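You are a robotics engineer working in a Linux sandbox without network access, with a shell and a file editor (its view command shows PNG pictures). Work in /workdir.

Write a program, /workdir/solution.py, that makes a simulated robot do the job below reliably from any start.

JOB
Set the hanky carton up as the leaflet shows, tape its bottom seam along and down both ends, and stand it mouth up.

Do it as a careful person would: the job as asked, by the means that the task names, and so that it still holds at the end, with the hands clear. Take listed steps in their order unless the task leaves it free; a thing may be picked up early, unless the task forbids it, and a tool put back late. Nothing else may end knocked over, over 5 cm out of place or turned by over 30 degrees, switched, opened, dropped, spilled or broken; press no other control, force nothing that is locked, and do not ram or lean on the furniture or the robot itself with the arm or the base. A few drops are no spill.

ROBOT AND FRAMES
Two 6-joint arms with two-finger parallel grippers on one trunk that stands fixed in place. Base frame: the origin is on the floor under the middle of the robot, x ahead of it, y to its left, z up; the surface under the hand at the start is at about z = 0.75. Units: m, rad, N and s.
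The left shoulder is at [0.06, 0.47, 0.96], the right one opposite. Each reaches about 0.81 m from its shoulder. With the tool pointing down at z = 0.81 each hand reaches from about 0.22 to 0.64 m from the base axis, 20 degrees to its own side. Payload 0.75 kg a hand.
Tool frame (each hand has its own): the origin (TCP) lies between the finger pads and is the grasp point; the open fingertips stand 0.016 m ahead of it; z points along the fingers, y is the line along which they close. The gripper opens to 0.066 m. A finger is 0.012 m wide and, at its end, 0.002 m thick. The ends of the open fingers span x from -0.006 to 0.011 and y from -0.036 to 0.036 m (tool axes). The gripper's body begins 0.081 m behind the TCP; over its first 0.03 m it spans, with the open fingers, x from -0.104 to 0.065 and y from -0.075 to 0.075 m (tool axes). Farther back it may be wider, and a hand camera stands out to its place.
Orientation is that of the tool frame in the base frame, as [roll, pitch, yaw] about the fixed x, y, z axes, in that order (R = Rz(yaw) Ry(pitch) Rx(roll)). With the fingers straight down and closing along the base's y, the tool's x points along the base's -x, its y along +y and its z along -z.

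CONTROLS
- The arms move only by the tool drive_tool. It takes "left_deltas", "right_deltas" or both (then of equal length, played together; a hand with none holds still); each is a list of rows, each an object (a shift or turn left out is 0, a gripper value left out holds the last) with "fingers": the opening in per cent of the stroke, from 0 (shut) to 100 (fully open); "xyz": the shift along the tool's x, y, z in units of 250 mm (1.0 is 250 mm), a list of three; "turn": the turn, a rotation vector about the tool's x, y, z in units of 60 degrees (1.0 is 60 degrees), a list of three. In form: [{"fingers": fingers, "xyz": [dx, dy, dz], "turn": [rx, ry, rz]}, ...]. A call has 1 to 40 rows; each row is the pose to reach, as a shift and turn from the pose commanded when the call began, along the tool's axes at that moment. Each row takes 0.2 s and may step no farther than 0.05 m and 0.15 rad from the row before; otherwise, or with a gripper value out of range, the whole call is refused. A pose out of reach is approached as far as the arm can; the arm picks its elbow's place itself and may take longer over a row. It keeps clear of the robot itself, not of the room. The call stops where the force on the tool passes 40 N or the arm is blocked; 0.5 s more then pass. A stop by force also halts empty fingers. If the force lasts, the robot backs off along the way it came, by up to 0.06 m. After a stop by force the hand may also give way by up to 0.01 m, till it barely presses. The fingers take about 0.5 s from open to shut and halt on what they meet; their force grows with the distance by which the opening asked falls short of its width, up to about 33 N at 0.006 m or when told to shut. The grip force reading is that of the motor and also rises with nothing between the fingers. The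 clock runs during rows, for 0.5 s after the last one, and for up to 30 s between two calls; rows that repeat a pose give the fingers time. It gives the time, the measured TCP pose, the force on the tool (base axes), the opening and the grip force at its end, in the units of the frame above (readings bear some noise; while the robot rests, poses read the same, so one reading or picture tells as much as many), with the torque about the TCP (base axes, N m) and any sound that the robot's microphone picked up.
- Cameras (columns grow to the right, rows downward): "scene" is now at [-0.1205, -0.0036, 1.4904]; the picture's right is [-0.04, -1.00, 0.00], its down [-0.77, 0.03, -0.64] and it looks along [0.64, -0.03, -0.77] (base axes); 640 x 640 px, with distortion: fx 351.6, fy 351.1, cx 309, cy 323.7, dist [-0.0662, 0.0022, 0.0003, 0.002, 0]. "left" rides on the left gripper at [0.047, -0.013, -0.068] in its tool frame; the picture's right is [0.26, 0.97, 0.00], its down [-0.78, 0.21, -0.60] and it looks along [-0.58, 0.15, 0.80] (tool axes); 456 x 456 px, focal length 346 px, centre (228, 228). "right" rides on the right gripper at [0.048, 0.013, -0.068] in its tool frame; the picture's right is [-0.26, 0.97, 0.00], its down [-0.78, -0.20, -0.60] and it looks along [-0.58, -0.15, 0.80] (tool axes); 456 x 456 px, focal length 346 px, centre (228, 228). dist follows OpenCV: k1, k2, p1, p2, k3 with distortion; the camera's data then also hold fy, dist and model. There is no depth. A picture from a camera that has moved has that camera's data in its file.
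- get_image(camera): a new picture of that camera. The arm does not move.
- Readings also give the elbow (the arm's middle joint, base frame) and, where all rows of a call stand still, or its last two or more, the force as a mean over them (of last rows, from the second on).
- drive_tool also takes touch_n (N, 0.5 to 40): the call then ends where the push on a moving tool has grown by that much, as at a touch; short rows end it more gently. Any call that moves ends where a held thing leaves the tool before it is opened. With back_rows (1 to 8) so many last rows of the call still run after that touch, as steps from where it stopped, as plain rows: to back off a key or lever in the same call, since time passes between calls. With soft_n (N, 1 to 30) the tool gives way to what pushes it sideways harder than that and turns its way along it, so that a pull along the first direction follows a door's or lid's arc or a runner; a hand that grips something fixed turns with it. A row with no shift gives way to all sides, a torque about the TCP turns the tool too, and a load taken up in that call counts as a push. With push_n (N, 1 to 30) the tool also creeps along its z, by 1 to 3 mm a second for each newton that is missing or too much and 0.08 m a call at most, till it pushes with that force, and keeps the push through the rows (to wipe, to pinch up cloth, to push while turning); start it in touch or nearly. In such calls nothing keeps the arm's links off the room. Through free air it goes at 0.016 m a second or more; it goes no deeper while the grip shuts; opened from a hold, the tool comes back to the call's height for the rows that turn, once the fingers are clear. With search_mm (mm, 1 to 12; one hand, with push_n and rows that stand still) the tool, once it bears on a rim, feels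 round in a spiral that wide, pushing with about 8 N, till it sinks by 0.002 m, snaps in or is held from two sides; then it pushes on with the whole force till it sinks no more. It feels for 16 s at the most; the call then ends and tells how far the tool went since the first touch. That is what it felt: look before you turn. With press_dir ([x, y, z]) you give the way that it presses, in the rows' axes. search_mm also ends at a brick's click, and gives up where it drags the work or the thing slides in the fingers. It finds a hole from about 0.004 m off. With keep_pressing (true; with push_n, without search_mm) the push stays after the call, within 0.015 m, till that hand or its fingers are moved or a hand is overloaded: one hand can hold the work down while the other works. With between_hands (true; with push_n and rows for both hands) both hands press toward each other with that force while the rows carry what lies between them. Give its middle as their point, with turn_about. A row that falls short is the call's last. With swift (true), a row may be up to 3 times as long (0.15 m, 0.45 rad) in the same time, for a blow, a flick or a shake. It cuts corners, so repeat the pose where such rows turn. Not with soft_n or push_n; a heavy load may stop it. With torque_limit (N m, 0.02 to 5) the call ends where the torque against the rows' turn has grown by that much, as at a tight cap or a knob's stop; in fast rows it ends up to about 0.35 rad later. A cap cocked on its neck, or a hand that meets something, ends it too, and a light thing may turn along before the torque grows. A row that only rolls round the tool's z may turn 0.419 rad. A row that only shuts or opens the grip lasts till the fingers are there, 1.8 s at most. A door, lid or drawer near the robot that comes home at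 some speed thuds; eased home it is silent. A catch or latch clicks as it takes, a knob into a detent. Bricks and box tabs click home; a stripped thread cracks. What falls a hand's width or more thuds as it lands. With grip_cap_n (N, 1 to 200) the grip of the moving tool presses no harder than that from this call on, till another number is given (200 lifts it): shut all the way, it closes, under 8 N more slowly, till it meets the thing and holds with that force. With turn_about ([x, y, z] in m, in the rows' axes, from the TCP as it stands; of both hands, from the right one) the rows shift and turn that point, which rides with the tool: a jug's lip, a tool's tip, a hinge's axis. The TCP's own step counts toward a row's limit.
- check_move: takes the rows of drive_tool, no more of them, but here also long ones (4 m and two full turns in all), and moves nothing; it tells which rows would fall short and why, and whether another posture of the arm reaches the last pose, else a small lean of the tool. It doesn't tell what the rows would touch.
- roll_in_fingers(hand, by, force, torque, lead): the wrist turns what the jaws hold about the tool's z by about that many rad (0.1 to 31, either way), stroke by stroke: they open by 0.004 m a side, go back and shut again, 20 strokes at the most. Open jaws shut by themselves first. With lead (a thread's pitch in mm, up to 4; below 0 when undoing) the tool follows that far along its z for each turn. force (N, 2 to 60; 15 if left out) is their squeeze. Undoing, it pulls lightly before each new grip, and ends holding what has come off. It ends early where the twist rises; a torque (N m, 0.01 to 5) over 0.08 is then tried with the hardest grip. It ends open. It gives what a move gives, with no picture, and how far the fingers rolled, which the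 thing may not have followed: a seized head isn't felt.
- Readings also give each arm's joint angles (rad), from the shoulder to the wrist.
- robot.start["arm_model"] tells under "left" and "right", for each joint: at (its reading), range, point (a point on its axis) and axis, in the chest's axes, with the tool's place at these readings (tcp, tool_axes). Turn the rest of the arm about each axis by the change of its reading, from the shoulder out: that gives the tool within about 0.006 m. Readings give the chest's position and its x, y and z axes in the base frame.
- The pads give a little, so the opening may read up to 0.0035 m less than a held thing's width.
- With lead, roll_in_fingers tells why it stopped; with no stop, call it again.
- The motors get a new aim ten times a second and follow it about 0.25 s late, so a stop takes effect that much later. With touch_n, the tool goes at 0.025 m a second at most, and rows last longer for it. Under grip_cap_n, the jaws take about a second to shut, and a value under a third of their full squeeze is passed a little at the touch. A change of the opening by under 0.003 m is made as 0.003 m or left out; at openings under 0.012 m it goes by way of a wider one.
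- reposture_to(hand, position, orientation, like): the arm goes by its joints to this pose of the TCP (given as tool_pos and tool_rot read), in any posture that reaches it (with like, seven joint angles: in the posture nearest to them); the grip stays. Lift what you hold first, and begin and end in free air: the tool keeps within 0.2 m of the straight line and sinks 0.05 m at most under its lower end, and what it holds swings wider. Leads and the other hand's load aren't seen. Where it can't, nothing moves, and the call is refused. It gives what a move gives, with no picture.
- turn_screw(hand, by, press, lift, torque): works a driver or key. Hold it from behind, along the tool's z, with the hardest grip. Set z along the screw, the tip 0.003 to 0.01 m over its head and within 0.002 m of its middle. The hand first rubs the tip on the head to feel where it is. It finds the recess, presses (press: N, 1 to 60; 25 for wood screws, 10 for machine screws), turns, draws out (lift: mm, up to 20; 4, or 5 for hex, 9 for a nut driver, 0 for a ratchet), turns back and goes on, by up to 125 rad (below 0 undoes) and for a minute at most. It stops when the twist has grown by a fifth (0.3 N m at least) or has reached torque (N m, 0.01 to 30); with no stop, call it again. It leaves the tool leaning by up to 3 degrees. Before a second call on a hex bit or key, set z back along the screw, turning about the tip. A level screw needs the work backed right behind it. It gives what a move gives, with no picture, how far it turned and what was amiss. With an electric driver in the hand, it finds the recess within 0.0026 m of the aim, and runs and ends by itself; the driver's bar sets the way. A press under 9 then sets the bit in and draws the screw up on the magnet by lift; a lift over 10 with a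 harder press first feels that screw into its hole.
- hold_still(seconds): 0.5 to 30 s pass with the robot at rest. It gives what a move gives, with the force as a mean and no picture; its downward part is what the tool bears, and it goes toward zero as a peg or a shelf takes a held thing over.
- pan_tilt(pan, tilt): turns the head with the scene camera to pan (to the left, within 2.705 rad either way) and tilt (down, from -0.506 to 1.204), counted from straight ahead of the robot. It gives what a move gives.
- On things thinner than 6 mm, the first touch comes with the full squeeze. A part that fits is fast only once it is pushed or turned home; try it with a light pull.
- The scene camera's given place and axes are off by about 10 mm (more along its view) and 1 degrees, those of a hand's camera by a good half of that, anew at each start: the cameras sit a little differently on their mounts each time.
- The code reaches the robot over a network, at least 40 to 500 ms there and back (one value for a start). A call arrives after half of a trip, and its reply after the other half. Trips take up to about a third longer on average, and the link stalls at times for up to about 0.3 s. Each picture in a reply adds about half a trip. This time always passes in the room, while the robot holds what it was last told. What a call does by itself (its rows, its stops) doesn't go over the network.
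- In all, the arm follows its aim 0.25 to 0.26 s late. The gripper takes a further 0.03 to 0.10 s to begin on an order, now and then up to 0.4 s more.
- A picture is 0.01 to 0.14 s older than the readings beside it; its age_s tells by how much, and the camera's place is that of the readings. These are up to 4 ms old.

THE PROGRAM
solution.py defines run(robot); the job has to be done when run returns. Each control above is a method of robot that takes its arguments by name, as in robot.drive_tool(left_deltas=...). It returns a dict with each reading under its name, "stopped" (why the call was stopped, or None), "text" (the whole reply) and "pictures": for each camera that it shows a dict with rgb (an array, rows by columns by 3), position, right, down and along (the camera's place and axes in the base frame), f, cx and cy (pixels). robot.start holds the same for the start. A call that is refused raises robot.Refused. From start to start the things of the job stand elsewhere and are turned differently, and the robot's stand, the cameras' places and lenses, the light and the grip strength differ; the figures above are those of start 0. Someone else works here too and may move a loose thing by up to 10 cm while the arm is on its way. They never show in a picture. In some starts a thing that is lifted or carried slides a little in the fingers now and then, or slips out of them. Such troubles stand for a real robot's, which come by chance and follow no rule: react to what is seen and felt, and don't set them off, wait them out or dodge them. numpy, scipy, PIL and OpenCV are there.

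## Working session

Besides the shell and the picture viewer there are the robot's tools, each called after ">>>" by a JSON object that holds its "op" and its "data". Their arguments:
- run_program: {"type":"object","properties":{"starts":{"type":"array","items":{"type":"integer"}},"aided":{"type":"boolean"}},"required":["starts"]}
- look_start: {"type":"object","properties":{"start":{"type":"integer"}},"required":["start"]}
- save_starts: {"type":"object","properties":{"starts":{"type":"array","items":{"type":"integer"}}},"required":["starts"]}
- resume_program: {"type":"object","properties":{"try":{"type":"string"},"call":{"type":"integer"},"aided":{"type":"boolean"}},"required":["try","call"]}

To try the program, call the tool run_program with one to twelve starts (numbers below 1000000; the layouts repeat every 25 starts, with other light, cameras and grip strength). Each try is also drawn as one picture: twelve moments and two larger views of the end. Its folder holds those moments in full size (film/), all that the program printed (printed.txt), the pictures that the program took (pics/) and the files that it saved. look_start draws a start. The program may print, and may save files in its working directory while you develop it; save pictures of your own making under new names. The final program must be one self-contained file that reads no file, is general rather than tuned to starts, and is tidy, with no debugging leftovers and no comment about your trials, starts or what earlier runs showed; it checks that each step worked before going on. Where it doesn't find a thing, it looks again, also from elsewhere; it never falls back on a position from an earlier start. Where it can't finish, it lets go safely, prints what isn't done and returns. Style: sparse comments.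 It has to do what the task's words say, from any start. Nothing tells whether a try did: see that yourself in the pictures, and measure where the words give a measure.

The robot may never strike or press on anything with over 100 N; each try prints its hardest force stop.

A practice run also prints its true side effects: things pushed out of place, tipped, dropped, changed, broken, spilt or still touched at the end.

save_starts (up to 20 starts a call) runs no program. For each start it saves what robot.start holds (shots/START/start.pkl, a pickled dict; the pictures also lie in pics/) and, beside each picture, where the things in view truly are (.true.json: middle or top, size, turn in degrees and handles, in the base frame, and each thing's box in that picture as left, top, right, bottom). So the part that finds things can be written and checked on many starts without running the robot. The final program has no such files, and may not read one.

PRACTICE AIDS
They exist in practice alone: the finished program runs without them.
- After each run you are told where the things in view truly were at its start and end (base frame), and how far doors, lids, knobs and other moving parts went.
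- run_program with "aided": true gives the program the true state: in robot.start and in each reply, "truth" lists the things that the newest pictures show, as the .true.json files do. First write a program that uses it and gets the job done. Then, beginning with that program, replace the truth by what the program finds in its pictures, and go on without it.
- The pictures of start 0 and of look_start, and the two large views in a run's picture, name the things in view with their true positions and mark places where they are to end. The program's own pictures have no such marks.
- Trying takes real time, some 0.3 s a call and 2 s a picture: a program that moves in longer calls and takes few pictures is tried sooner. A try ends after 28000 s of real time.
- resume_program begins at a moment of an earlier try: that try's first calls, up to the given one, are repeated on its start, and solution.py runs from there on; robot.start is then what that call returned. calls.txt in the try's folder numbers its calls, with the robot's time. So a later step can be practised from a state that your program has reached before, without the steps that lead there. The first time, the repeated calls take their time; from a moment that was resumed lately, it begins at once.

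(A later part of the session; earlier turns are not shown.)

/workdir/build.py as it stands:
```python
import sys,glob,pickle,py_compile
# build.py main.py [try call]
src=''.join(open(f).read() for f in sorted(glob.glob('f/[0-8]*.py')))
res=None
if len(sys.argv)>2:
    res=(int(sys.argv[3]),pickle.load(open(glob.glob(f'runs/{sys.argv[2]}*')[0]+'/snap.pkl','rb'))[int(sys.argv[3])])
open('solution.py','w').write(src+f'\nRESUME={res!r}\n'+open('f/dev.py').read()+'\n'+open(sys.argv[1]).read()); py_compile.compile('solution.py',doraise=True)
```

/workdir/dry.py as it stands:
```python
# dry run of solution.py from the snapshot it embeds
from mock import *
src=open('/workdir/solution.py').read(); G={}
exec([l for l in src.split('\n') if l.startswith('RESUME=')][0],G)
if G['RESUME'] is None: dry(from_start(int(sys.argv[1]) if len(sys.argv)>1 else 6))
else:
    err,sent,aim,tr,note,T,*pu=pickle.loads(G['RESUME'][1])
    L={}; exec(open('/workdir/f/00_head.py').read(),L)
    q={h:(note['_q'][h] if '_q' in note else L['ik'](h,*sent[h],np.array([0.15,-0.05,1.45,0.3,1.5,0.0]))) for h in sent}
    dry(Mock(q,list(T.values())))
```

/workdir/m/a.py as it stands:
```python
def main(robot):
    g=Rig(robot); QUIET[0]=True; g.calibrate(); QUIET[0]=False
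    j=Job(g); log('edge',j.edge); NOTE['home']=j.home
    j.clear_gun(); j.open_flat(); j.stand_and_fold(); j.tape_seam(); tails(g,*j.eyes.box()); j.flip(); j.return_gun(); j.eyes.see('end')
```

```bash
cd /workdir && python3 build.py m/a.py && for n in 1 5 8; do python3 dry.py $n; grep -E '!!|ENDED' /tmp/dry/log.txt; done
```

```text
  !! 1 pan_tilt 
  !! 2 drive_tool 
  !! 5 drive_tool 
  !! 8 drive_tool 
  !! 11 drive_tool 
  !! 14 drive_tool 
  !! 17 drive_tool 
  !! 20 drive_tool 
  !! 23 drive_tool 
  !! 26 drive_tool 
  !! 32 drive_tool 
  !! 34 drive_tool 
  !! 35 drive_tool 
  !! 36 drive_tool 
  !! 37 drive_tool 
  !! 38 drive_tool 
  !! 39 drive_tool 
  !! 40 drive_tool 
  !! 41 drive_tool 
  !! 42 drive_tool 
  !! 43 drive_tool 
  !! 44 drive_tool 
  !! 46 drive_tool 
  !! 48 drive_tool 
  !! 49 drive_tool 
  !! 50 drive_tool 
  !! 51 drive_tool 
  !! 52 drive_tool 
  !! 53 drive_tool 
  !! 54 drive_tool 
  !! 55 drive_tool 
  !! 56 drive_tool 
  !! 57 drive_tool 
  !! 58 drive_tool 
  !! 59 drive_tool 
  !! 60 drive_tool 
  !! 61 drive_tool 
  !! 62 drive_tool 
  !! 63 drive_tool 
  !! 64 drive_tool 
  !! 65 drive_tool 
  !! 66 drive_tool 
  !! 67 drive_tool 
  !! 68 drive_tool 
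  !! 69 drive_tool 
  !! 70 drive_tool 
  !! 71 drive_tool 
  !! 72 drive_tool 
  !! 73 drive_tool 
  !! 74 drive_tool 
  !! 75 drive_tool 
  !! 76 drive_tool 
  !! 77 drive_tool 
  !! 78 drive_tool 
  !! 79 drive_tool 
  !! 80 drive_tool 
  !! 81 drive_tool 
  !! 82 drive_tool 
  !! 84 drive_tool 
  !! 86 drive_tool 
  !! 87 drive_tool 
  !! 88 drive_tool 
  !! 89 drive_tool 
  !! 90 drive_tool 
  !! 91 drive_tool 
  !! 92 drive_tool 
  !! 94 drive_tool 
  !! 95 drive_tool 
  !! 96 drive_tool 
  !! 97 drive_tool 
  !! 98 drive_tool 
  !! 99 drive_tool 
  !! 100 drive_tool 
  !! 101 drive_tool 
  !! 102 drive_tool 
  !! 103 drive_tool 
  !! 104 drive_tool 
  !! 106 drive_tool 
  !! 107 drive_tool 
  !! 108 drive_tool 
  !! 109 drive_tool 
  !! 110 drive_tool 
  !! 111 drive_tool 
  !! 112 drive_tool 
  !! 113 drive_tool 
  !! 114 drive_tool 
  !! 115 drive_tool 
  !! 116 drive_tool 
  !! 117 drive_tool 
  !! 118 drive_tool 
  !! 119 drive_tool 
  !! 120 drive_tool 
  !! 122 drive_tool 
  !! 123 drive_tool 
  !! 124 drive_tool 
  !! 125 drive_tool 
  !! 126 drive_tool 
  !! 127 drive_tool 
  !! 128 drive_tool 
  !! 129 hold_still 
  !! 130 drive_tool 
  !! 131 drive_tool 
  !! 133 drive_tool 
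  !! 134 drive_tool 
  !! 135 drive_tool 
  !! 136 drive_tool 
  !! 137 drive_tool 
  !! 138 drive_tool 
  !! 139 drive_tool 
  !! 140 drive_tool 
  !! 141 drive_tool 
  !! 143 drive_tool 
  !! 144 drive_tool 
  !! 145 drive_tool 
  !! 146 drive_tool 
  !! 147 drive_tool 
  !! 148 drive_tool 
  !! 149 drive_tool 
  !! 150 drive_tool 
  !! 151 drive_tool 
  !! 152 drive_tool 
  !! 153 drive_tool 
  !! 155 drive_tool 
  !! 156 drive_tool 
  !! 157 drive_tool 
  !! 158 drive_tool 
  !! 159 drive_tool 
  !! 160 drive_tool 
  !! 162 drive_tool 
  !! 164 drive_tool 
  !! 165 drive_tool 
  !! 166 drive_tool 
  !! 167 drive_tool 
  !! 169 drive_tool 
  !! 170 drive_tool 
  !! 171 drive_tool 
  !! 172 drive_tool 
  !! 173 drive_tool 
  !! 174 drive_tool 
  !! 175 drive_tool 
  !! 176 drive_tool 
ENDED Trouble('the tape does not stick')
  !! 1 pan_tilt 
  !! 2 drive_tool 
  !! 5 drive_tool 
  !! 8 drive_tool 
  !! 11 drive_tool 
  !! 14 drive_tool 
  !! 17 drive_tool 
  !! 20 drive_tool 
  !! 23 drive_tool 
  !! 26 drive_tool 
  !! 32 drive_tool 
  !! 34 drive_tool 
  !! 35 drive_tool 
  !! 36 drive_tool 
  !! 37 drive_tool 
  !! 38 drive_tool 
  !! 39 drive_tool 
  !! 40 drive_tool 
  !! 41 drive_tool 
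  !! 42 drive_tool 
  !! 43 drive_tool 
  !! 44 drive_tool 
  !! 46 drive_tool 
  !! 48 drive_tool 
  !! 49 drive_tool 
  !! 50 drive_tool 
  !! 51 drive_tool 
  !! 52 drive_tool 
  !! 53 drive_tool 
  !! 54 drive_tool 
  !! 55 drive_tool 
  !! 56 drive_tool 
  !! 57 drive_tool 
  !! 58 drive_tool 
  !! 59 drive_tool 
  !! 60 drive_tool 
  !! 61 drive_tool 
  !! 62 drive_tool 
  !! 63 drive_tool 
  !! 65 drive_tool 
  !! 67 drive_tool 
  !! 68 drive_tool 
  !! 69 drive_tool 
  !! 70 drive_tool 
  !! 71 drive_tool 
  !! 72 drive_tool 
  !! 73 drive_tool 
  !! 74 drive_tool 
  !! 75 drive_tool 
  !! 76 drive_tool 
  !! 77 drive_tool 
  !! 78 drive_tool 
  !! 79 drive_tool 
  !! 80 drive_tool 
  !! 81 drive_tool 
  !! 82 drive_tool 
  !! 84 drive_tool 
  !! 86 drive_tool 
  !! 87 drive_tool 
  !! 88 drive_tool 
  !! 89 drive_tool 
  !! 90 drive_tool 
  !! 91 drive_tool 
  !! 92 drive_tool 
  !! 93 drive_tool 
  !! 94 drive_tool 
  !! 95 drive_tool 
  !! 96 drive_tool 
  !! 97 drive_tool 
  !! 98 drive_tool 
  !! 99 drive_tool 
  !! 100 drive_tool 
  !! 101 drive_tool 
  !! 103 drive_tool 
  !! 105 drive_tool 
  !! 106 drive_tool 
  !! 107 drive_tool 
  !! 108 drive_tool 
  !! 109 drive_tool 
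  !! 110 drive_tool 
  !! 111 drive_tool 
  !! 112 drive_tool 
  !! 113 drive_tool 
  !! 114 drive_tool 
  !! 115 drive_tool 
  !! 116 drive_tool 
  !! 117 drive_tool 
  !! 118 drive_tool 
  !! 119 drive_tool 
  !! 120 drive_tool 
  !! 122 drive_tool 
  !! 124 drive_tool 
  !! 125 drive_tool 
  !! 126 drive_tool 
  !! 127 drive_tool 
  !! 128 drive_tool 
  !! 129 drive_tool 
  !! 130 drive_tool 
  !! 131 drive_tool 
  !! 132 drive_tool 
  !! 133 drive_tool 
  !! 134 drive_tool 
  !! 135 drive_tool 
  !! 136 drive_tool 
  !! 137 drive_tool 
  !! 138 drive_tool 
  !! 139 drive_tool 
  !! 141 drive_tool 
  !! 143 drive_tool 
  !! 144 drive_tool 
  !! 145 drive_tool 
  !! 146 drive_tool 
  !! 147 drive_tool 
  !! 148 drive_tool 
  !! 149 drive_tool 
  !! 150 drive_tool 
  !! 151 drive_tool 
  !! 152 drive_tool 
  !! 153 drive_tool 
  !! 154 drive_tool 
  !! 155 drive_tool 
  !! 156 drive_tool 
  !! 157 drive_tool 
  !! 158 drive_tool 
ENDED Trouble('the flat carton could not be turned crosswise')
call 118 right p=[ 0.429 -0.381  0.932] q=[ 0.29 -0.11  2.24 -0.19  0.5  -2.79] margin=289 ['0:jump0.6'] 
  !! 1 pan_tilt 
  !! 2 drive_tool 
  !! 5 drive_tool 
  !! 8 drive_tool 
  !! 11 drive_tool 
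  !! 14 drive_tool 
  !! 17 drive_tool 
  !! 20 drive_tool 
  !! 23 drive_tool 
  !! 26 drive_tool 
  !! 32 drive_tool 
  !! 34 drive_tool 
  !! 35 drive_tool 
  !! 36 drive_tool 
  !! 37 drive_tool 
  !! 38 drive_tool 
  !! 39 drive_tool 
  !! 40 drive_tool 
  !! 41 drive_tool 
  !! 42 drive_tool 
  !! 43 drive_tool 
  !! 44 drive_tool 
  !! 45 drive_tool 
  !! 46 drive_tool 
  !! 47 drive_tool 
  !! 48 drive_tool 
  !! 49 drive_tool 
  !! 50 drive_tool 
  !! 51 drive_tool 
  !! 52 drive_tool 
  !! 53 drive_tool 
  !! 54 drive_tool 
  !! 55 drive_tool 
  !! 56 drive_tool 
  !! 57 drive_tool 
  !! 58 drive_tool 
  !! 59 drive_tool 
  !! 60 drive_tool 
  !! 61 drive_tool 
  !! 62 drive_tool 
  !! 63 drive_tool 
  !! 64 drive_tool 
  !! 65 drive_tool 
  !! 66 drive_tool 
  !! 68 drive_tool 
  !! 70 drive_tool 
  !! 71 drive_tool 
  !! 72 drive_tool 
  !! 73 drive_tool 
  !! 74 drive_tool 
  !! 75 drive_tool 
  !! 76 drive_tool 
  !! 78 drive_tool 
  !! 79 drive_tool 
  !! 80 drive_tool 
  !! 81 drive_tool 
  !! 82 drive_tool 
  !! 83 drive_tool 
  !! 84 drive_tool 
  !! 85 drive_tool 
  !! 86 drive_tool 
  !! 87 drive_tool 
  !! 88 drive_tool 
  !! 90 drive_tool 
  !! 91 drive_tool 
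  !! 92 drive_tool 
  !! 93 drive_tool 
  !! 94 drive_tool 
  !! 95 drive_tool 
  !! 96 drive_tool 
  !! 97 drive_tool 
  !! 98 drive_tool 
  !! 99 drive_tool 
  !! 100 drive_tool 
  !! 101 drive_tool 
  !! 102 drive_tool 
  !! 103 drive_tool 
  !! 104 drive_tool 
  !! 106 drive_tool 
  !! 107 drive_tool 
  !! 108 drive_tool 
  !! 109 drive_tool 
  !! 110 drive_tool 
  !! 111 drive_tool 
  !! 112 drive_tool 
  !! 113 hold_still 
  !! 114 drive_tool 
  !! 115 drive_tool 
  !! 117 drive_tool 
  !! 118 drive_tool 
  !! 119 drive_tool 
  !! 120 drive_tool 
  !! 121 drive_tool 
  !! 122 drive_tool 
  !! 123 drive_tool 
  !! 124 drive_tool 
  !! 125 drive_tool 
  !! 127 drive_tool 
  !! 128 drive_tool 
  !! 129 drive_tool 
  !! 130 drive_tool 
  !! 131 drive_tool 
  !! 132 drive_tool 
  !! 133 drive_tool 
  !! 134 drive_tool 
  !! 135 drive_tool 
  !! 136 drive_tool 
  !! 137 drive_tool 
  !! 139 drive_tool 
  !! 140 drive_tool 
  !! 141 drive_tool 
  !! 142 drive_tool 
  !! 143 drive_tool 
  !! 144 drive_tool 
  !! 146 drive_tool 
  !! 148 drive_tool 
  !! 149 drive_tool 
  !! 150 drive_tool 
  !! 151 drive_tool 
  !! 153 drive_tool 
  !! 154 drive_tool 
  !! 155 drive_tool 
  !! 156 drive_tool 
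  !! 157 drive_tool 
  !! 158 drive_tool 
  !! 159 drive_tool 
  !! 160 drive_tool 
ENDED Trouble('the tape does not stick')
```

>>> {"op": "run_program", "data": {"starts": [1,2,7,22,5], "aided": true}}

```text
start 1: the program ran to its end; ended at 380 s after 247 calls; force stops 0; side effects: none; picture: runs/065_start1/film.png
truly, at the start (base frame, m): hanky carton middle [0.394, -0.147, 0.751], turned -69.0 degrees; hanky carton left wall middle [0.382, -0.114, 0.757], turned to 2.0 degrees (shut 90.0, open 0.0); hanky carton left top flap middle [0.463, -0.083, 0.757], turned to 0.0 degrees (shut 90.0, open 0.0); hanky carton left bottom flap middle [0.301, -0.145, 0.757], turned to 0.0 degrees (shut 90.0, open 0.0); hanky carton back bottom flap middle [0.36, -0.31, 0.76], turned to 0.0 degrees (shut 90.0, open 0.0); hanky carton front top flap middle [0.479, -0.114, 0.751], turned to 0.0 degrees (shut 90.0, open 0.0); hanky carton front bottom flap middle [0.31, -0.179, 0.751], turned to 0.0 degrees (shut 90.0, open 0.0); hanky carton back wall middle [0.445, -0.277, 0.76], turned to 178.0 degrees (shut 90.0, open 0.0); marker pen middle [0.555, 0.225, 0.759], turned 7.0 degrees; hanky carton back top flap middle [0.529, -0.245, 0.76], turned to 0.0 degrees (shut 90.0, open 0.0); blue tape gun middle [0.459, -0.516, 0.779], turned -22.0 degrees; carton leaflet middle [0.727, -0.078, 0.883], turned -93.0 degrees; new tape roll middle [0.555, 0.315, 0.774], turned -90.0 degrees
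truly, at the end (base frame, m): hanky carton middle [0.482, 0.004, 0.806], turned -109.0 degrees; hanky carton left top flap middle [0.448, 0.126, 0.893], turned to 1.1 degrees (shut 90.0, open 0.0); hanky carton right top flap middle [0.38, -0.076, 0.893], turned to -1.1 degrees (shut 90.0, open 0.0); new tape roll middle [0.555, 0.315, 0.774], turned -90.0 degrees; blue tape gun middle [0.465, -0.51, 0.779], turned -27.0 degrees; hanky carton back top flap middle [0.342, 0.05, 0.897], turned to -6.7 degrees (shut 90.0, open 0.0); hanky carton left wall middle [0.448, 0.127, 0.806], turned to 89.5 degrees (shut 90.0, open 0.0); marker pen middle [0.555, 0.225, 0.759], turned 7.0 degrees; hanky carton front top flap middle [0.481, 0.004, 0.897], turned to 1.2 degrees (shut 90.0, open 0.0); hanky carton right wall middle [0.38, -0.075, 0.806], turned to 89.5 degrees (shut 90.0, open 0.0)
truly, parts that move: hanky carton left wall turns from 90 (shut) to 0 (open) degrees: 2 at the start, 2 to 135 on the way, 89.5 at the end; hanky carton left top flap turns from 90 (shut) to 0 (open) degrees: 0 at the start, 0 to 2.6 on the way, 1.1 at the end; hanky carton left bottom flap turns from 90 (shut) to 0 (open) degrees: 0 at the start, 0 to 158 on the way, 90 at the end; hanky carton back bottom flap turns from 90 (shut) to 0 (open) degrees: 0 at the start, -9.6 to 90.5 on the way, 90.3 at the end; hanky carton front top flap turns from 90 (shut) to 0 (open) degrees: 0 at the start, -0.9 to 11.3 on the way, 1.2 at the end; hanky carton front bottom flap turns from 90 (shut) to 0 (open) degrees: 0 at the start, -13.3 to 90.4 on the way, 90.3 at the end; hanky carton back wall turns from 90 (shut) to 0 (open) degrees: 178 at the start, 45 to 178 on the way, 90.5 at the end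; hanky carton back top flap turns from 90 (shut) to 0 (open) degrees: 0 at the start, -21 to 3.4 on the way, -6.7 at the end

start 2: the program ran to its end; ended at 96 s after 56 calls; force stops 0; side effects: none; picture: runs/065_start2/film.png
truly, at the start (base frame, m): hanky carton back top flap middle [0.359, -0.109, 0.76], turned to 0.0 degrees (shut 90.0, open 0.0); hanky carton back bottom flap middle [0.323, 0.068, 0.76], turned to 0.0 degrees (shut 90.0, open 0.0); hanky carton back wall middle [0.341, -0.02, 0.76], turned to 178.0 degrees (shut 90.0, open 0.0); hanky carton right wall middle [0.306, -0.027, 0.754], turned to 2.0 degrees (shut 90.0, open 0.0); hanky carton front bottom flap middle [0.46, 0.096, 0.751], turned to 0.0 degrees (shut 90.0, open 0.0); hanky carton left bottom flap middle [0.495, 0.1, 0.757], turned to 0.0 degrees (shut 90.0, open 0.0); hanky carton front top flap middle [0.496, -0.081, 0.751], turned to 0.0 degrees (shut 90.0, open 0.0); hanky carton left top flap middle [0.53, -0.071, 0.757], turned to 0.0 degrees (shut 90.0, open 0.0); hanky carton left wall middle [0.513, 0.014, 0.757], turned to 2.0 degrees (shut 90.0, open 0.0); marker pen middle [0.555, 0.275, 0.759], turned 7.0 degrees; new tape roll middle [0.555, 0.365, 0.774], turned -90.0 degrees; blue tape gun middle [0.463, -0.434, 0.779], turned -1.0 degrees
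truly, at the end (base frame, m): hanky carton left wall middle [0.417, 0.09, 0.757], turned to 2.0 degrees (shut 90.0, open 0.0); hanky carton right wall middle [0.298, -0.083, 0.754], turned to 2.0 degrees (shut 90.0, open 0.0); hanky carton left bottom flap middle [0.345, 0.14, 0.757], turned to 0.0 degrees (shut 90.0, open 0.0); hanky carton back wall middle [0.318, -0.054, 0.76], turned to 178.0 degrees (shut 90.0, open 0.0); hanky carton left top flap middle [0.489, 0.041, 0.757], turned to -0.0 degrees (shut 90.0, open 0.0); marker pen middle [0.555, 0.275, 0.759], turned 7.0 degrees; hanky carton front bottom flap middle [0.323, 0.112, 0.752], turned to 0.0 degrees (shut 90.0, open 0.0); hanky carton back bottom flap middle [0.244, -0.003, 0.76], turned to -0.1 degrees (shut 90.0, open 0.0); hanky carton back top flap middle [0.393, -0.105, 0.76], turned to -0.6 degrees (shut 90.0, open 0.0); hanky carton front top flap middle [0.472, 0.01, 0.752], turned to 0.5 degrees (shut 90.0, open 0.0); new tape roll middle [0.555, 0.365, 0.774], turned -90.0 degrees; blue tape gun middle [0.463, -0.434, 0.779], turned -1.0 degrees; carton leaflet middle [0.758, -0.119, 0.883], turned -94.0 degrees
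truly, parts that move: hanky carton back top flap turns from 90 (shut) to 0 (open) degrees: 0 at the start, -0.7 to 0.5 on the way, -0.6 at the end; hanky carton back bottom flap turns from 90 (shut) to 0 (open) degrees: 0 at the start, -0.8 to 0.6 on the way, -0.1 at the end; hanky carton back wall turns from 90 (shut) to 0 (open) degrees: 178 at the start, 176.7 to 178 on the way, 178 at the end; hanky carton right wall turns from 90 (shut) to 0 (open) degrees: 2 at the start, 2 to 2 on the way, 2 at the end; hanky carton front bottom flap turns from 90 (shut) to 0 (open) degrees: 0 at the start, 0 to 0 on the way, 0 at the end; hanky carton left bottom flap turns from 90 (shut) to 0 (open) degrees: 0 at the start, 0 to 0 on the way, 0 at the end; hanky carton front top flap turns from 90 (shut) to 0 (open) degrees: 0 at the start, 0 to 0.5 on the way, 0.5 at the end; hanky carton left top flap turns from 90 (shut) to 0 (open) degrees: 0 at the start, 0 to 0 on the way, -0 at the end

start 7: the program crashed; ended at 392 s after 234 calls; force stops 0; side effects: none; picture: runs/065_start7/film.png
truly, at the start (base frame, m): hanky carton left bottom flap middle [0.294, -0.066, 0.757], turned to 0.0 degrees (shut 90.0, open 0.0); hanky carton front bottom flap middle [0.329, -0.065, 0.751], turned to 0.0 degrees (shut 90.0, open 0.0); blue tape gun middle [0.383, -0.261, 0.779], turned -14.0 degrees; hanky carton back bottom flap middle [0.468, -0.047, 0.76], turned to 0.0 degrees (shut 90.0, open 0.0); hanky carton left wall middle [0.283, 0.021, 0.757], turned to 2.0 degrees (shut 90.0, open 0.0); hanky carton back wall middle [0.457, 0.042, 0.76], turned to 178.0 degrees (shut 90.0, open 0.0); hanky carton left top flap middle [0.273, 0.107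, 0.757], turned to 0.0 degrees (shut 90.0, open 0.0); hanky carton front top flap middle [0.307, 0.115, 0.751], turned to 0.0 degrees (shut 90.0, open 0.0); hanky carton back top flap middle [0.446, 0.132, 0.76], turned to 0.0 degrees (shut 90.0, open 0.0); carton leaflet middle [0.68, 0.101, 0.883], turned -91.0 degrees; marker pen middle [0.505, 0.375, 0.759], turned 7.0 degrees
truly, at the end (base frame, m): hanky carton middle [0.371, -0.127, 0.875], turned -40.0 degrees; hanky carton right bottom flap middle [0.474, -0.119, 0.926], turned to 91.1 degrees (shut 90.0, open 0.0); hanky carton front bottom flap middle [0.394, -0.1, 0.93], turned to 90.4 degrees (shut 90.0, open 0.0); hanky carton right wall middle [0.501, -0.143, 0.875], turned to 88.1 degrees (shut 90.0, open 0.0); blue tape gun middle [0.389, -0.386, 0.779], turned -9.0 degrees; hanky carton back bottom flap middle [0.444, -0.048, 0.93], turned to 90.4 degrees (shut 90.0, open 0.0); new tape roll middle [0.505, 0.465, 0.774], turned -90.0 degrees; marker pen middle [0.505, 0.375, 0.759], turned 7.0 degrees; hanky carton left bottom flap middle [0.365, -0.029, 0.925], turned to 93.4 degrees (shut 90.0, open 0.0); hanky carton right top flap middle [0.501, -0.143, 0.788], turned to 0.2 degrees (shut 90.0, open 0.0); hanky carton back wall middle [0.467, -0.021, 0.875], turned to 91.9 degrees (shut 90.0, open 0.0); hanky carton front top flap middle [0.372, -0.127, 0.785], turned to 1.0 degrees (shut 90.0, open 0.0); used tissue carton first short base flap middle [0.742, -0.357, 0.818], turned to -8.8 degrees (shut 90.0, open 0.0); hanky carton left wall middle [0.338, -0.005, 0.875], turned to 88.1 degrees (shut 90.0, open 0.0); flat cup carton first short base flap middle [0.714, -0.371, 0.786],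 turned to 0.1 degrees (shut 90.0, open 0.0); used tissue carton second long base flap middle [0.739, -0.38, 0.808], turned to -0.0 degrees (shut 90.0, open 0.0)
truly, parts that move: hanky carton left bottom flap turns from 90 (shut) to 0 (open) degrees: 0 at the start, 0 to 159.4 on the way, 93.4 at the end; hanky carton front bottom flap turns from 90 (shut) to 0 (open) degrees: 0 at the start, -4 to 90.5 on the way, 90.4 at the end; hanky carton back bottom flap turns from 90 (shut) to 0 (open) degrees: 0 at the start, -4.6 to 90.4 on the way, 90.4 at the end; hanky carton left wall turns from 90 (shut) to 0 (open) degrees: 2 at the start, 2 to 135.1 on the way, 88.1 at the end; hanky carton back wall turns from 90 (shut) to 0 (open) degrees: 178 at the start, 45 to 178 on the way, 91.9 at the end; hanky carton left top flap turns from 90 (shut) to 0 (open) degrees: 0 at the start, 0 to 0 on the way, 0 at the end; hanky carton front top flap turns from 90 (shut) to 0 (open) degrees: 0 at the start, 0 to 11.3 on the way, 1 at the end; hanky carton back top flap turns from 90 (shut) to 0 (open) degrees: 0 at the start, -10 to 4.2 on the way, 1.4 at the end
Traceback (most recent call last):
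  File "solution.py", line 1124, in run
    try: main(robot)
         ~~~~^^^^^^^
  File "solution.py", line 1152, in main
    j.clear_gun(); j.open_flat(); j.stand_and_fold(); j.tape_seam(); tails(g,*j.eyes.box()); j.flip(); j.return_gun(); j.eyes.see('end')
                                                                     ~~~~~^^^^^^^^^^^^^^^^^
  File "solution.py", line 1134, in tails
    pose=next(ps for ps in (camera_at(h,W+s*a*u+b*v+c*Z,W) for a,b,c in ((.17,-.05*s,.06),(.15,-.08,.1),(.15,-.1,.15),(.12,-.05,.2))) if reachable({h:ps}))
StopIteration

start 22: the program ran to its end; ended at 249 s after 165 calls; force stops 0; side effects: none; picture: runs/065_start22/film.png
truly, at the start (base frame, m): hanky carton middle [0.453, 0.069, 0.751], turned -140.0 degrees; hanky carton left bottom flap middle [0.423, 0.158, 0.757], turned to 0.0 degrees (shut 90.0, open 0.0); hanky carton front bottom flap middle [0.394, 0.138, 0.751], turned to 0.0 degrees (shut 90.0, open 0.0); hanky carton back wall middle [0.346, -0.021, 0.76], turned to 178.0 degrees (shut 90.0, open 0.0); hanky carton back bottom flap middle [0.287, 0.047, 0.76], turned to 0.0 degrees (shut 90.0, open 0.0); hanky carton left wall middle [0.479, 0.092, 0.757], turned to 2.0 degrees (shut 90.0, open 0.0); hanky carton back top flap middle [0.405, -0.09, 0.76], turned to 0.0 degrees (shut 90.0, open 0.0); marker pen middle [0.555, 0.375, 0.759], turned 7.0 degrees; hanky carton left top flap middle [0.536, 0.026, 0.757], turned to 0.0 degrees (shut 90.0, open 0.0); hanky carton front top flap middle [0.511, 0.001, 0.751], turned to 0.0 degrees (shut 90.0, open 0.0); new tape roll middle [0.555, 0.465, 0.774], turned -90.0 degrees; blue tape gun middle [0.452, -0.344, 0.779], turned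 17.0 degrees
truly, at the end (base frame, m): hanky carton middle [0.367, -0.129, 0.875], turned -36.0 degrees; hanky carton front bottom flap middle [0.367, -0.129, 0.966], turned to 1.0 degrees (shut 90.0, open 0.0); hanky carton back bottom flap middle [0.455, -0.016, 0.966], turned to 0.0 degrees (shut 90.0, open 0.0); hanky carton back wall middle [0.455, -0.016, 0.875], turned to 91.7 degrees (shut 90.0, open 0.0); hanky carton right bottom flap middle [0.474, -0.118, 0.949], turned to 52.4 degrees (shut 90.0, open 0.0); hanky carton back top flap middle [0.455, -0.016, 0.785], turned to -1.0 degrees (shut 90.0, open 0.0); hanky carton left bottom flap middle [0.35, -0.029, 0.943], turned to 63.9 degrees (shut 90.0, open 0.0); hanky carton left wall middle [0.325, -0.009, 0.875], turned to 88.3 degrees (shut 90.0, open 0.0); hanky carton right wall middle [0.497, -0.136, 0.875], turned to 88.3 degrees (shut 90.0, open 0.0); hanky carton left top flap middle [0.325, -0.009, 0.788], turned to -1.1 degrees (shut 90.0, open 0.0); hanky carton front top flap middle [0.367, -0.129, 0.785], turned to 0.5 degrees (shut 90.0, open 0.0); hanky carton right top flap middle [0.497, -0.136, 0.788], turned to -0.0 degrees (shut 90.0, open 0.0); carton leaflet middle [0.764, 0.018, 0.883], turned -83.0 degrees; marker pen middle [0.555, 0.375, 0.759], turned 7.0 degrees; blue tape gun middle [0.461, -0.425, 0.779], turned 30.0 degrees; new tape roll middle [0.555, 0.465, 0.774], turned -90.0 degrees
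truly, parts that move: hanky carton left bottom flap turns from 90 (shut) to 0 (open) degrees: 0 at the start, 0 to 113.5 on the way, 63.9 at the end; hanky carton front bottom flap turns from 90 (shut) to 0 (open) degrees: 0 at the start, -10.9 to 5.4 on the way, 1 at the end; hanky carton back wall turns from 90 (shut) to 0 (open) degrees: 178 at the start, 45 to 178 on the way, 91.7 at the end; hanky carton back bottom flap turns from 90 (shut) to 0 (open) degrees: 0 at the start, -8.7 to 4.4 on the way, 0 at the end; hanky carton left wall turns from 90 (shut) to 0 (open) degrees: 2 at the start, 2 to 135 on the way, 88.3 at the end; hanky carton back top flap turns from 90 (shut) to 0 (open) degrees: 0 at the start, -11.9 to 9.5 on the way, -1 at the end; hanky carton left top flap turns from 90 (shut) to 0 (open) degrees: 0 at the start, -2.1 to 0 on the way, -1.1 at the end; hanky carton front top flap turns from 90 (shut) to 0 (open) degrees: 0 at the start, -22.3 to 17.3 on the way, 0.5 at the end

start 5: the program ran to its end; ended at 255 s after 178 calls; force stops 0; side effects: none; picture: runs/065_start5/film.png
truly, at the start (base frame, m): hanky carton middle [0.523, -0.037, 0.751], turned -97.0 degrees; hanky carton left bottom flap middle [0.44, 0.008, 0.757], turned to 0.0 degrees (shut 90.0, open 0.0); hanky carton front bottom flap middle [0.433, -0.027, 0.751], turned to 0.0 degrees (shut 90.0, open 0.0); hanky carton left wall middle [0.527, -0.003, 0.757], turned to 2.0 degrees (shut 90.0, open 0.0); hanky carton back bottom flap middle [0.417, -0.166, 0.76], turned to 0.0 degrees (shut 90.0, open 0.0); hanky carton left top flap middle [0.613, -0.013, 0.757], turned to 0.0 degrees (shut 90.0, open 0.0); hanky carton back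 wall middle [0.506, -0.176, 0.76], turned to 178.0 degrees (shut 90.0, open 0.0); hanky carton front top flap middle [0.613, -0.048, 0.751], turned to 0.0 degrees (shut 90.0, open 0.0); marker pen middle [0.655, 0.325, 0.759], turned 7.0 degrees; hanky carton back top flap middle [0.596, -0.187, 0.76], turned to 0.0 degrees (shut 90.0, open 0.0); new tape roll middle [0.655, 0.415, 0.774], turned -90.0 degrees; blue tape gun middle [0.517, -0.42, 0.779], turned 6.0 degrees
truly, at the end (base frame, m): hanky carton middle [0.408, -0.131, 0.875], turned -41.0 degrees; hanky carton front bottom flap middle [0.409, -0.13, 0.966], turned to 1.4 degrees (shut 90.0, open 0.0); hanky carton back bottom flap middle [0.505, -0.026, 0.966], turned to 1.4 degrees (shut 90.0, open 0.0); hanky carton back wall middle [0.506, -0.026, 0.875], turned to 92.2 degrees (shut 90.0, open 0.0); hanky carton right bottom flap middle [0.518, -0.13, 0.951], turned to 48.1 degrees (shut 90.0, open 0.0); hanky carton back top flap middle [0.508, -0.023, 0.785], turned to -6.1 degrees (shut 90.0, open 0.0); hanky carton left bottom flap middle [0.385, -0.016, 0.96], turned to 19.0 degrees (shut 90.0, open 0.0); hanky carton left wall middle [0.376, -0.008, 0.875], turned to 87.8 degrees (shut 90.0, open 0.0); hanky carton right wall middle [0.537, -0.148, 0.875], turned to 87.8 degrees (shut 90.0, open 0.0); hanky carton left top flap middle [0.376, -0.008, 0.788], turned to -1.2 degrees (shut 90.0, open 0.0); hanky carton front top flap middle [0.408, -0.131, 0.785], turned to -0.8 degrees (shut 90.0, open 0.0); hanky carton right top flap middle [0.537, -0.148, 0.788], turned to 1.0 degrees (shut 90.0, open 0.0); marker pen middle [0.655, 0.325, 0.759], turned 7.0 degrees; carton leaflet middle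 [0.856, -0.043, 0.883], turned -106.0 degrees; blue tape gun middle [0.495, -0.449, 0.779], turned 25.0 degrees; new tape roll middle [0.655, 0.415, 0.774], turned -90.0 degrees
truly, parts that move: hanky carton left bottom flap turns from 90 (shut) to 0 (open) degrees: 0 at the start, 0 to 45.1 on the way, 19 at the end; hanky carton front bottom flap turns from 90 (shut) to 0 (open) degrees: 0 at the start, -11.1 to 2.8 on the way, 1.4 at the end; hanky carton left wall turns from 90 (shut) to 0 (open) degrees: 2 at the start, 2 to 135 on the way, 87.8 at the end; hanky carton back bottom flap turns from 90 (shut) to 0 (open) degrees: 0 at the start, -8.8 to 3.2 on the way, 1.4 at the end; hanky carton left top flap turns from 90 (shut) to 0 (open) degrees: 0 at the start, -1.3 to 0 on the way, -1.2 at the end; hanky carton back wall turns from 90 (shut) to 0 (open) degrees: 178 at the start, 45 to 178 on the way, 92.2 at the end; hanky carton front top flap turns from 90 (shut) to 0 (open) degrees: 0 at the start, -16.8 to 16.6 on the way, -0.8 at the end; hanky carton back top flap turns from 90 (shut) to 0 (open) degrees: 0 at the start, -18.9 to 2 on the way, -6.1 at the end
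```

```bash
cd /workdir && ./S 065 130 12 | head -70
```

```text
== /workdir/runs/065_start1
88 131s see box [404 -7 884] -94 v[-0.1  -0.02 -0.99] W=85  
100 146s see box [379 21 875] -88 v[-0. -0. -1.] W=72 fB=-6 lB=26 bT=-6 
115 163s see box [372 25 875] -90 v[-0. -0. -1.] W=86 fB=-5 lB=24 rB=41 bT=-7 
127 179s see box [371 25 875] -90 v[-0. -0. -1.] W=88 fB=-5 lB=91 rB=91 bT=-4 
136 192s see box [401 -83 875] -41 v[-0. -0. -1.] W=87 fB=-5 lB=91 rB=91 bT=-5 
150 212s see box [390 -94 875] -44 v[-0. -0. -1.] W=90 bB=45 fB=49 lB=91 rB=91 bT=-5 
162 227s see box [390 -94 875] -44 v[-0. -0. -1.] W=89 bB=90 fB=90 lB=91 rB=91 bT=-5 
   held: shift [5 -0 8] rot [-0.1 -0.3 -0.3]
  !! 202 drive_tool heard: snap
216 324s see box [393 -99 875] -44 v[-0. -0. -1.] W=90 bB=90 fB=90 lB=91 rB=91 bT=-6 fT=2 
223 338s see box [393 -99 875] -44 v[-0. -0. -1.] W=90 bB=90 fB=90 lB=91 rB=92 bT=-6 fT=2 
247 380s see end [414 27 806] -108 v[-0. -0.  1.] W=90 bB=90 fB=90 lB=90 rB=90 bT=-7 
== /workdir/runs/065_start2
30 47s see flat [411 -6 759] -168 v[ 0.2  -0.98 -0.  ] 
53 89s see flat [358 5 759] -124 v[ 0.83 -0.56 -0.  ] 
  !! 56 drive_tool right hand out of reach, approached as far as the arm can: row 2 (row 2: the arm would meet the robot's body; s
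ENDED Trouble('a pose is out of reach')
== /workdir/runs/065_start22
30 43s see flat [400 25 759] -139 v[ 0.65 -0.76 -0.  ] W=2  
67 109s see flat [361 3 759] -89 v[ 1.    0.01 -0.  ] W=2  
96 150s see tube [424 0 823] -85 v[ 1.    0.09 -0.  ] W=86  
106 166s see box [407 -0 878] -93 v[-0.02 -0.01 -1.  ] W=86 bB=-2 
118 182s see box [414 15 875] -91 v[-0. -0. -1.] W=76 bB=-2 fB=-2 lB=19 fT=5 
134 202s see box [419 11 875] -91 v[-0. -0. -1.] W=87 bB=-3 lB=17 rB=52 fT=5 
146 220s see box [429 82 875] -88 v[-0. -0. -1.] W=87 bB=-3 lB=65 rB=52 fT=4 
156 235s see box [414 -78 875] -39 v[-0. -0. -1.] W=86 bB=-4 lB=64 rB=52 fT=4 
ENDED Trouble('the long flaps jam on the short ones')
== /workdir/runs/065_start5
30 41s see flat [515 -105 759] -97 v[ 0.99 -0.12 -0.  ] W=2  
64 98s see flat [517 -68 759] -107 v[ 0.96 -0.29 -0.  ] W=2  
84 124s see flat [451 4 759] -91 v[ 1.   -0.02 -0.  ] W=2  
113 163s see tube [466 6 823] -89 v[ 1.    0.02 -0.  ] W=86  
123 179s see box [419 -0 878] -92 v[-0.03 -0.01 -1.  ] W=85  
135 194s see box [407 17 875] -91 v[-0. -0. -1.] W=77 fB=-3 lB=22 bT=-5 fT=5 
151 213s see box [403 22 875] -92 v[-0. -0. -1.] W=86 lB=18 rB=55 bT=-6 fT=5 
162 230s see box [402 -40 875] -88 v[-0. -0. -1.] W=86 lB=20 rB=48 bT=-3 fT=4 
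170 242s see box [446 -85 875] -42 v[-0. -0. -1.] W=86 lB=19 rB=48 bT=-4 fT=4 
ENDED Trouble('the long flaps jam on the short ones')
== /workdir/runs/065_start7
68 113s see flat [360 9 759] -55 v[ 0.82  0.58 -0.  ] 
98 159s see tube [426 6 823] -85 v[ 1.    0.08 -0.  ] W=86  
107 174s see box [400 1 880] -92 v[-0.03 -0.02 -1.  ] W=86  
119 192s see box [386 -0 875] -91 v[-0. -0. -1.] W=87 lB=30 
135 212s see box [385 11 875] -88 v[-0. -0. -1.] W=86 lB=29 rB=56 
146 229s see box [384 19 875] -87 v[-0. -0. -1.] W=88 lB=94 rB=90 
154 243s see box [415 -82 875] -40 v[-0. -0. -1.] W=87 lB=94 rB=90 
166 262s see box [419 -72 875] -42 v[-0. -0. -1.] W=88 bB=47 fB=45 lB=93 rB=90 
178 280s see box [418 -73 875] -41 v[-0. -0. -1.] W=88 bB=90 fB=90 lB=93 rB=91 
   held: shift [-1 -8 -11] rot [-1.4  4.4  0.8]
  !! 217 drive_tool heard: snap
231 384s see box [418 -73 875] -41 v[-0. -0. -1.] W=88 bB=90 fB=90 lB=93 rB=91 
Traceback (most recent call last):
  File "solution.py", line 1124, in run
    try: main(robot)
         ~~~~^^^^^^^
  File "solution.py", line 1152, in main
    j.clear_gun(); j.open_flat(); j.stand_and_fold(); j.tape_seam(); tails(g,*j.eyes.box()); j.flip(); j.return_gun(); j.eyes.see('end')
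                                                                     ~~~~~^^^^^^^^^^^^^^^^^
  File "solution.py", line 1134, in tails
    pose=next(ps for ps in (camera_at(h,W+s*a*u+b*v+c*Z,W) for a,b,c in ((.17,-.05*s,.06),(.15,-.08,.1),(.15,-.1,.15),(.12,-.05,.2))) if reachable({h:ps}))
```

```bash
cd /workdir && awk '$1>=119 && $1<=162' runs/065_start5/log.txt | cut -c1-170; tail -5 runs/065_start2/log.txt | cut -c1-250
```

```text
119 173s m r[363 -25 945] e[-0 1 0] F[1 2 -4] W=85  [459 10 799] -89/2
120 177s sw r[496 -33 1015] e[2 0 -3] F[-5 -4 -2] w2 W=85  [346 4 915] -91/92
121 178s m r[497 -32 988] e[3 0 -5] F[4 3 0] W=85 bB=-2 [347 4 888] -91/92
122 179s m r[496 -33 981] e[2 -0 3] F[2 1 -0] W=85  [347 5 880] -91/92
123 179s see box [419 -0 878] -92 v[-0.03 -0.01 -1.  ] W=85  
124 182s sw l[478 151 991] e[-2 -0 2] F[2 -0 2] w0 W=85  [347 5 880] -91/91
126 184s m l[478 127 993] e[-1 -1 1] F[-4 2 0] W=85  [347 5 880] -91/91
127 185s m l[479 106 992] e[-1 -0 -0] F[-3 4 1] r[494 -32 981] e[-1 1 3] F[6 1 4] W=85 bB=-3 lB=7 [345 6 878] -91/91
128 186s m l[484 94 984] e[3 3 -2] F[-3 6 2] r[492 -31 981] e[-2 1 3] F[0 -3 0] W=85 bB=-4 lB=16 [344 6 877] -90/90
129 187s m l[485 81 976] e[8 6 3] F[-1 5 8] r[496 -32 980] e[2 0 2] F[-7 -9 3] W=80 bB=-5 fB=-3 lB=33 [348 15 876] -90/90
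130 188s m l[479 75 970] e[15 8 20] F[3 2 16] r[494 -32 979] e[-0 1 1] F[-4 -4 7] W=79 bB=-7 fB=-8 lB=44 bT=-2 fT=4 [345 16 875] -89/90
131 190s m l[461 79 966] e[19 4 39] F[6 -2 19] r[484 -26 977] e[-10 7 -1] F[-7 -4 8] W=76 bB=-9 fB=-11 lB=45 bT=-19 fT=17 [331 20 874] -85/91
132 192s m l[435 81 1032] e[-2 1 -4] F[0 -1 -3] W=77 bB=-3 fB=-3 lB=22 bT=-5 fT=5 [338 32 879] -90/91
133 193s g r[493 -31 971] e[-1 1 -7] F[2 1 2] w30 W=77 fB=-3 lB=22 bT=-5 fT=5 [336 31 875] -89/90
134 194s m r[490 -152 1041] e[1 -1 -1] F[6 2 0] W=77 fB=-3 lB=22 bT=-5 fT=5 [336 31 875] -89/90
135 194s see box [407 17 875] -91 v[-0. -0. -1.] W=77 fB=-3 lB=22 bT=-5 fT=5 
136 196s m l[482 77 1026] e[0 1 -2] F[-5 3 -2] W=77 fB=-3 lB=22 bT=-5 fT=5 [336 31 875] -89/90
138 198s m l[481 54 980] e[-1 -2 2] F[-2 1 4] W=77 fB=-3 lB=23 bT=-5 fT=5 [335 32 876] -90/90
139 199s g l[482 55 979] e[-0 -1 1] F[-2 1 4] w2 W=86 lB=21 bT=-7 fT=5 [331 19 885] -91/93
140 201s sw r[461 -137 990] e[1 1 1] F[0 -1 1] w0 W=86 lB=21 bT=-7 fT=5 [331 19 884] -91/93
142 202s m r[460 -113 990] e[-0 1 -2] F[-2 -1 -1] W=86 lB=21 bT=-7 fT=5 [331 19 884] -91/93
143 204s m r[463 -95 993] e[1 -2 1] F[-4 -5 0] l[481 55 979] e[-0 -1 1] F[-3 4 3] W=78 lB=21 rB=17 bT=-7 fT=5 [333 36 883] -90/92
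144 205s m r[468 -83 985] e[4 -6 -1] F[-3 -8 4] l[483 56 978] e[1 0 -0] F[-3 4 2] W=78 bB=-4 lB=21 rB=30 bT=-5 fT=5 [336 35 878] -89/91
145 206s m r[470 -70 976] e[8 -9 3] F[-4 -9 10] l[485 59 977] e[3 3 -1] F[3 1 6] W=81 bB=-6 lB=20 rB=44 bT=-2 fT=5 [337 34 875] -89/90
146 207s m r[457 -59 958] e[9 -6 9] F[1 -4 8] l[482 60 977] e[-0 4 -1] F[-1 2 4] W=86 bB=-7 lB=19 rB=73 bT=-7 fT=8 [331 27 875] -91/90
147 209s m r[419 -54 933] e[-6 5 6] F[-3 -2 3] l[481 59 977] e[-1 3 -1] F[4 -2 1] W=88 bB=-4 lB=18 rB=109 bT=-7 fT=6 [331 23 875] -92/90
148 211s m r[422 -65 1033] e[1 -1 -3] F[0 0 -2] W=86 bB=-3 lB=18 rB=55 bT=-6 fT=5 [332 27 875] -92/90
149 212s g l[481 59 977] e[-0 3 -1] F[4 -2 1] w30 W=86 lB=18 rB=55 bT=-6 fT=5 [332 27 875] -92/90
150 213s m l[485 182 1048] e[2 3 1] F[4 -2 0] W=86 lB=18 rB=55 bT=-6 fT=5 [332 27 875] -92/90
151 213s see box [403 22 875] -92 v[-0. -0. -1.] W=86 lB=18 rB=55 bT=-6 fT=5 
152 217s sw l[417 123 1027] e[1 2 1] F[3 -3 0] w0 r[410 -80 1025] e[1 -1 -0] F[-4 -3 -1] w0 W=86 lB=18 rB=55 bT=-6 fT=5 [332 27 875] -92/90
153 218s m l[415 101 991] e[-1 1 1] F[-3 3 -1] r[409 -56 991] e[-0 2 1] F[-4 -4 -1] W=86 lB=23 rB=55 bT=-6 fT=5 [330 17 875] -91/90
154 219s m l[421 90 961] e[6 7 1] F[-4 8 -0] r[415 -45 960] e[5 -4 -0] F[-5 -8 -2] W=87 lB=21 rB=56 bT=-5 fT=5 [330 -8 875] -90/90
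155 221s m l[422 97 935] e[6 6 2] F[2 4 1] r[416 -52 933] e[5 -4 1] F[-1 -3 2] W=86 lB=22 rB=63 bT=-5 fT=5 [329 -22 878] -89/90
156 222s m l[413 97 920] e[-3 -6 -1] F[5 -5 -0] r[407 -57 919] e[-3 4 -2] F[5 6 0] W=86 lB=22 rB=55 bT=-5 fT=5 [326 -31 875] -89/90
157 223s m l[416 113 922] e[-1 1 3] F[4 -5 2] r[407 -68 919] e[-2 2 1] F[4 8 2] W=87 lB=13 rB=51 bT=-5 fT=5 [326 -42 875] -88/90
158 224s m l[417 117 923] e[0 2 6] F[3 -5 5] r[408 -71 920] e[-1 3 2] F[3 10 4] W=87 lB=9 rB=49 bT=-5 fT=5 [326 -42 875] -88/90
159 227s wait W=87 lB=9 rB=48 bT=-4 fT=4 [326 -42 875] -88/90
160 228s m l[416 104 921] e[0 1 -4] F[-4 4 -0] r[413 -60 922] e[3 0 -2] F[-5 -5 -1] W=86 lB=20 rB=48 bT=-3 fT=4 [330 -41 875] -88/90
161 230s m l[417 96 1025] e[1 -0 1] F[5 -4 1] r[410 -53 1023] e[0 2 -1] F[4 4 1] W=86 lB=20 rB=48 bT=-3 fT=4 [330 -41 875] -88/90
162 230s see box [402 -40 875] -88 v[-0. -0. -1.] W=86 lB=20 rB=48 bT=-3 fT=4 
54 94s sw l[470 170 834] e[0 -1 2] F[-3 3 1] w66 r[248 -160 834] e[2 1 2] F[-1 -3 1] w66 
55 94s see flat [358 5 759] -124 v[ 0.83 -0.56 -0.  ] 
-- open_tube
  !! 56 drive_tool right hand out of reach, approached as far as the arm can: row 2 (row 2: the arm would meet the robot's body; short by 0.003 m and 0.0 rad)
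ENDED Trouble('a pose is out of reach')
```

```bash
cd /workdir && for s in 0 3; do awk '$1>=86 && $1<=96' runs/059_start$s/log.txt | sed 's/ r\[[^W]*W/ W/' | cut -c1-130; echo; done; sed -n '/^def fold_short/,/^def crease/p' runs/059_start0/solution.py | cut -c1-200 | sed -n 8,18p; for s in 1 7 22; do grep -A40 -m1 '^-- fold_short' runs/065_start$s/log.txt | grep -m6 ' m l' | sed 's/ r\[[^W]*W/ W/' | cut -c1-130; echo; done
```

```text
86 144s sw l[455 151 990] e[0 0 1] F[1 -0 1] w0 W=85 bB=-2 [330 7 880] -93/92
87 145s m l[452 126 992] e[-1 -1 0] F[-2 2 -0] W=85 bB=-2 [330 7 880] -93/92
88 146s m l[455 109 992] e[5 5 -1] F[-3 4 0] W=85 bB=-2 lB=7 [330 7 881] -93/92
89 148s m l[452 92 986] e[3 4 0] F[-3 6 0] W=103 lB=18 [332 -36 881] -93/92
90 149s m l[456 85 976] e[10 10 3] F[-4 9 3] W=107 bB=-4 lB=23 bT=4 [337 -48 877] -93/91
91 150s m l[446 76 950] e[9 10 0] F[-6 12 4] W=110 bB=-6 lB=23 bT=4 [346 -67 876] -94/90
92 151s m l[427 70 937] e[3 -3 9] F[-2 4 8] W=124 bB=-3 lB=7 [352 -97 877] -92/90
93 153s m l[419 79 1034] e[-0 -0 -2] F[1 -1 -3] W=88 bB=-2 lB=9 [317 -2 885] -91/90
94 154s g W=88 lB=9 [315 2 875] -91/90
95 156s m W=88 lB=9 [315 2 875] -91/90
96 156s see box [387 -0 875] -92 v[-0. -0. -1.] W=88 lB=9 

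86 161s m W=86  [325 5 879] -91/92
87 161s see box [397 1 877] -92 v[-0.03 -0.   -1.  ] W=86  
88 165s sw l[448 156 992] e[-0 2 3] F[1 0 2] w0 W=86  [325 5 879] -91/92
90 167s m l[447 132 993] e[0 2 1] F[-2 1 0] W=86  [325 5 879] -91/92
91 169s m l[447 111 992] e[3 4 -0] F[-3 2 0] W=86 lB=5 [325 5 879] -91/91
92 170s m l[448 97 988] e[4 5 2] F[-2 6 1] W=100 bB=-2 lB=14 [326 -27 878] -91/91
93 172s m l[447 86 974] e[6 8 1] F[-5 9 2] W=116 bB=-5 lB=17 bT=2 [338 -63 875] -93/90
94 173s m l[426 65 949] e[-6 -4 -0] F[-4 3 0] W=127 lB=6 bT=2 [354 -91 878] -94/91
95 175s m l[419 76 929] e[0 -1 2] F[-4 4 0] W=120 bB=-2 lB=4 [338 -77 875] -93/90
96 177s m l[415 84 1036] e[-0 3 0] F[0 -0 -2] W=88 lB=5 [321 -4 879] -92/91


    start = pose(-35, 30, 22, 0.062, 0.05)
    rig.swing({hand: start}, 0, {hand: [start[0] + 0.02 * out + 0.08 * Z]})
    rig.move({hand: pose(-12, 30, 22, 0.055, 0.05)}, passes=1)
    for *k, force in ((12, 30, 22, 0.055, 0.048, 3), (30, 32, 22, 0.054, 0.048, 4), (50, 36, 22, 0.052, 0.045, 3),
                      (80, 44, 16, 0.048, 0.035, 1), (110, 50, 4, 0.042, 0.02, 0)):
        rig.move({hand: pose(*k), other: rig.aim[other]}, step=0.01, push={other: force * out})
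    rig.move({hand: [pose(70, 50, 0, 0.05, 0.015), pose(20, 50, 0, 0.1, 0.015)]}, step=0.025)


def crease_shorts(rig, place, u):
91 136s m l[468 118 992] e[-1 -0 0] F[-4 2 -0] W=85  [333 2 891] -93/95
92 137s m l[468 99 993] e[0 1 1] F[-2 5 1] W=87 lB=11 [332 -4 889] -93/95
93 138s m l[474 88 985] e[5 6 -2] F[-4 7 3] W=84 bB=-3 lB=18 [326 4 881] -93/92
94 139s m l[469 71 976] e[4 5 3] F[-3 6 8] W=81 bB=-5 fB=-4 lB=38 bT=3 [328 8 877] -92/90
95 140s m l[462 63 969] e[11 4 19] F[2 2 15] W=80 bB=-7 fB=-9 lB=51 fT=3 [324 8 876] -90/90
96 141s m l[444 69 963] e[15 2 36] F[3 1 17] W=78 bB=-10 fB=-13 lB=54 bT=-21 lT=3 [308 17 875] -89/91

110 180s m l[461 128 993] e[1 -1 1] F[-3 2 0] W=86  [329 5 882] -91/92
111 181s m l[457 106 991] e[-3 -2 -2] F[-3 3 -0] W=86 lB=3 [329 5 882] -91/92
112 182s m l[464 94 983] e[2 3 -4] F[-4 5 1] W=86 lB=13 [328 3 879] -90/91
113 184s m l[463 82 969] e[5 5 -4] F[-3 6 4] W=86 bB=-3 lB=32 [327 2 877] -90/91
114 185s m l[456 74 959] e[11 6 9] F[1 2 11] W=85 bB=-4 fB=-2 lB=58 bT=-3 fT=3 [324 1 876] -89/90
115 187s m l[440 81 955] e[17 5 28] F[5 3 14] W=85 bB=-5 fB=-4 lB=60 bT=-10 fT=11 [316 1 875] -88/90

109 171s m l[469 125 992] e[1 -2 0] F[2 -2 0] W=86 bB=-2 [335 5 879] -92/91
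110 172s m l[467 106 991] e[-1 -0 -1] F[-4 3 -1] W=86 bB=-3 lB=8 [332 8 877] -91/91
111 174s m l[471 92 987] e[2 2 1] F[-4 6 5] W=82 bB=-4 lB=16 [334 17 878] -93/91
112 175s m l[472 79 978] e[5 4 5] F[-4 6 10] W=78 bB=-5 fB=-3 lB=28 bT=3 [338 23 877] -93/90
113 176s m l[465 72 971] e[12 5 22] F[-1 4 18] W=77 bB=-7 fB=-8 lB=40 fT=3 [335 23 876] -92/90
114 178s m l[446 76 969] e[16 2 41] F[2 1 22] W=74 bB=-9 fB=-11 lB=41 bT=-12 fT=17 lT=-2 [323 26 875] -88/90
```

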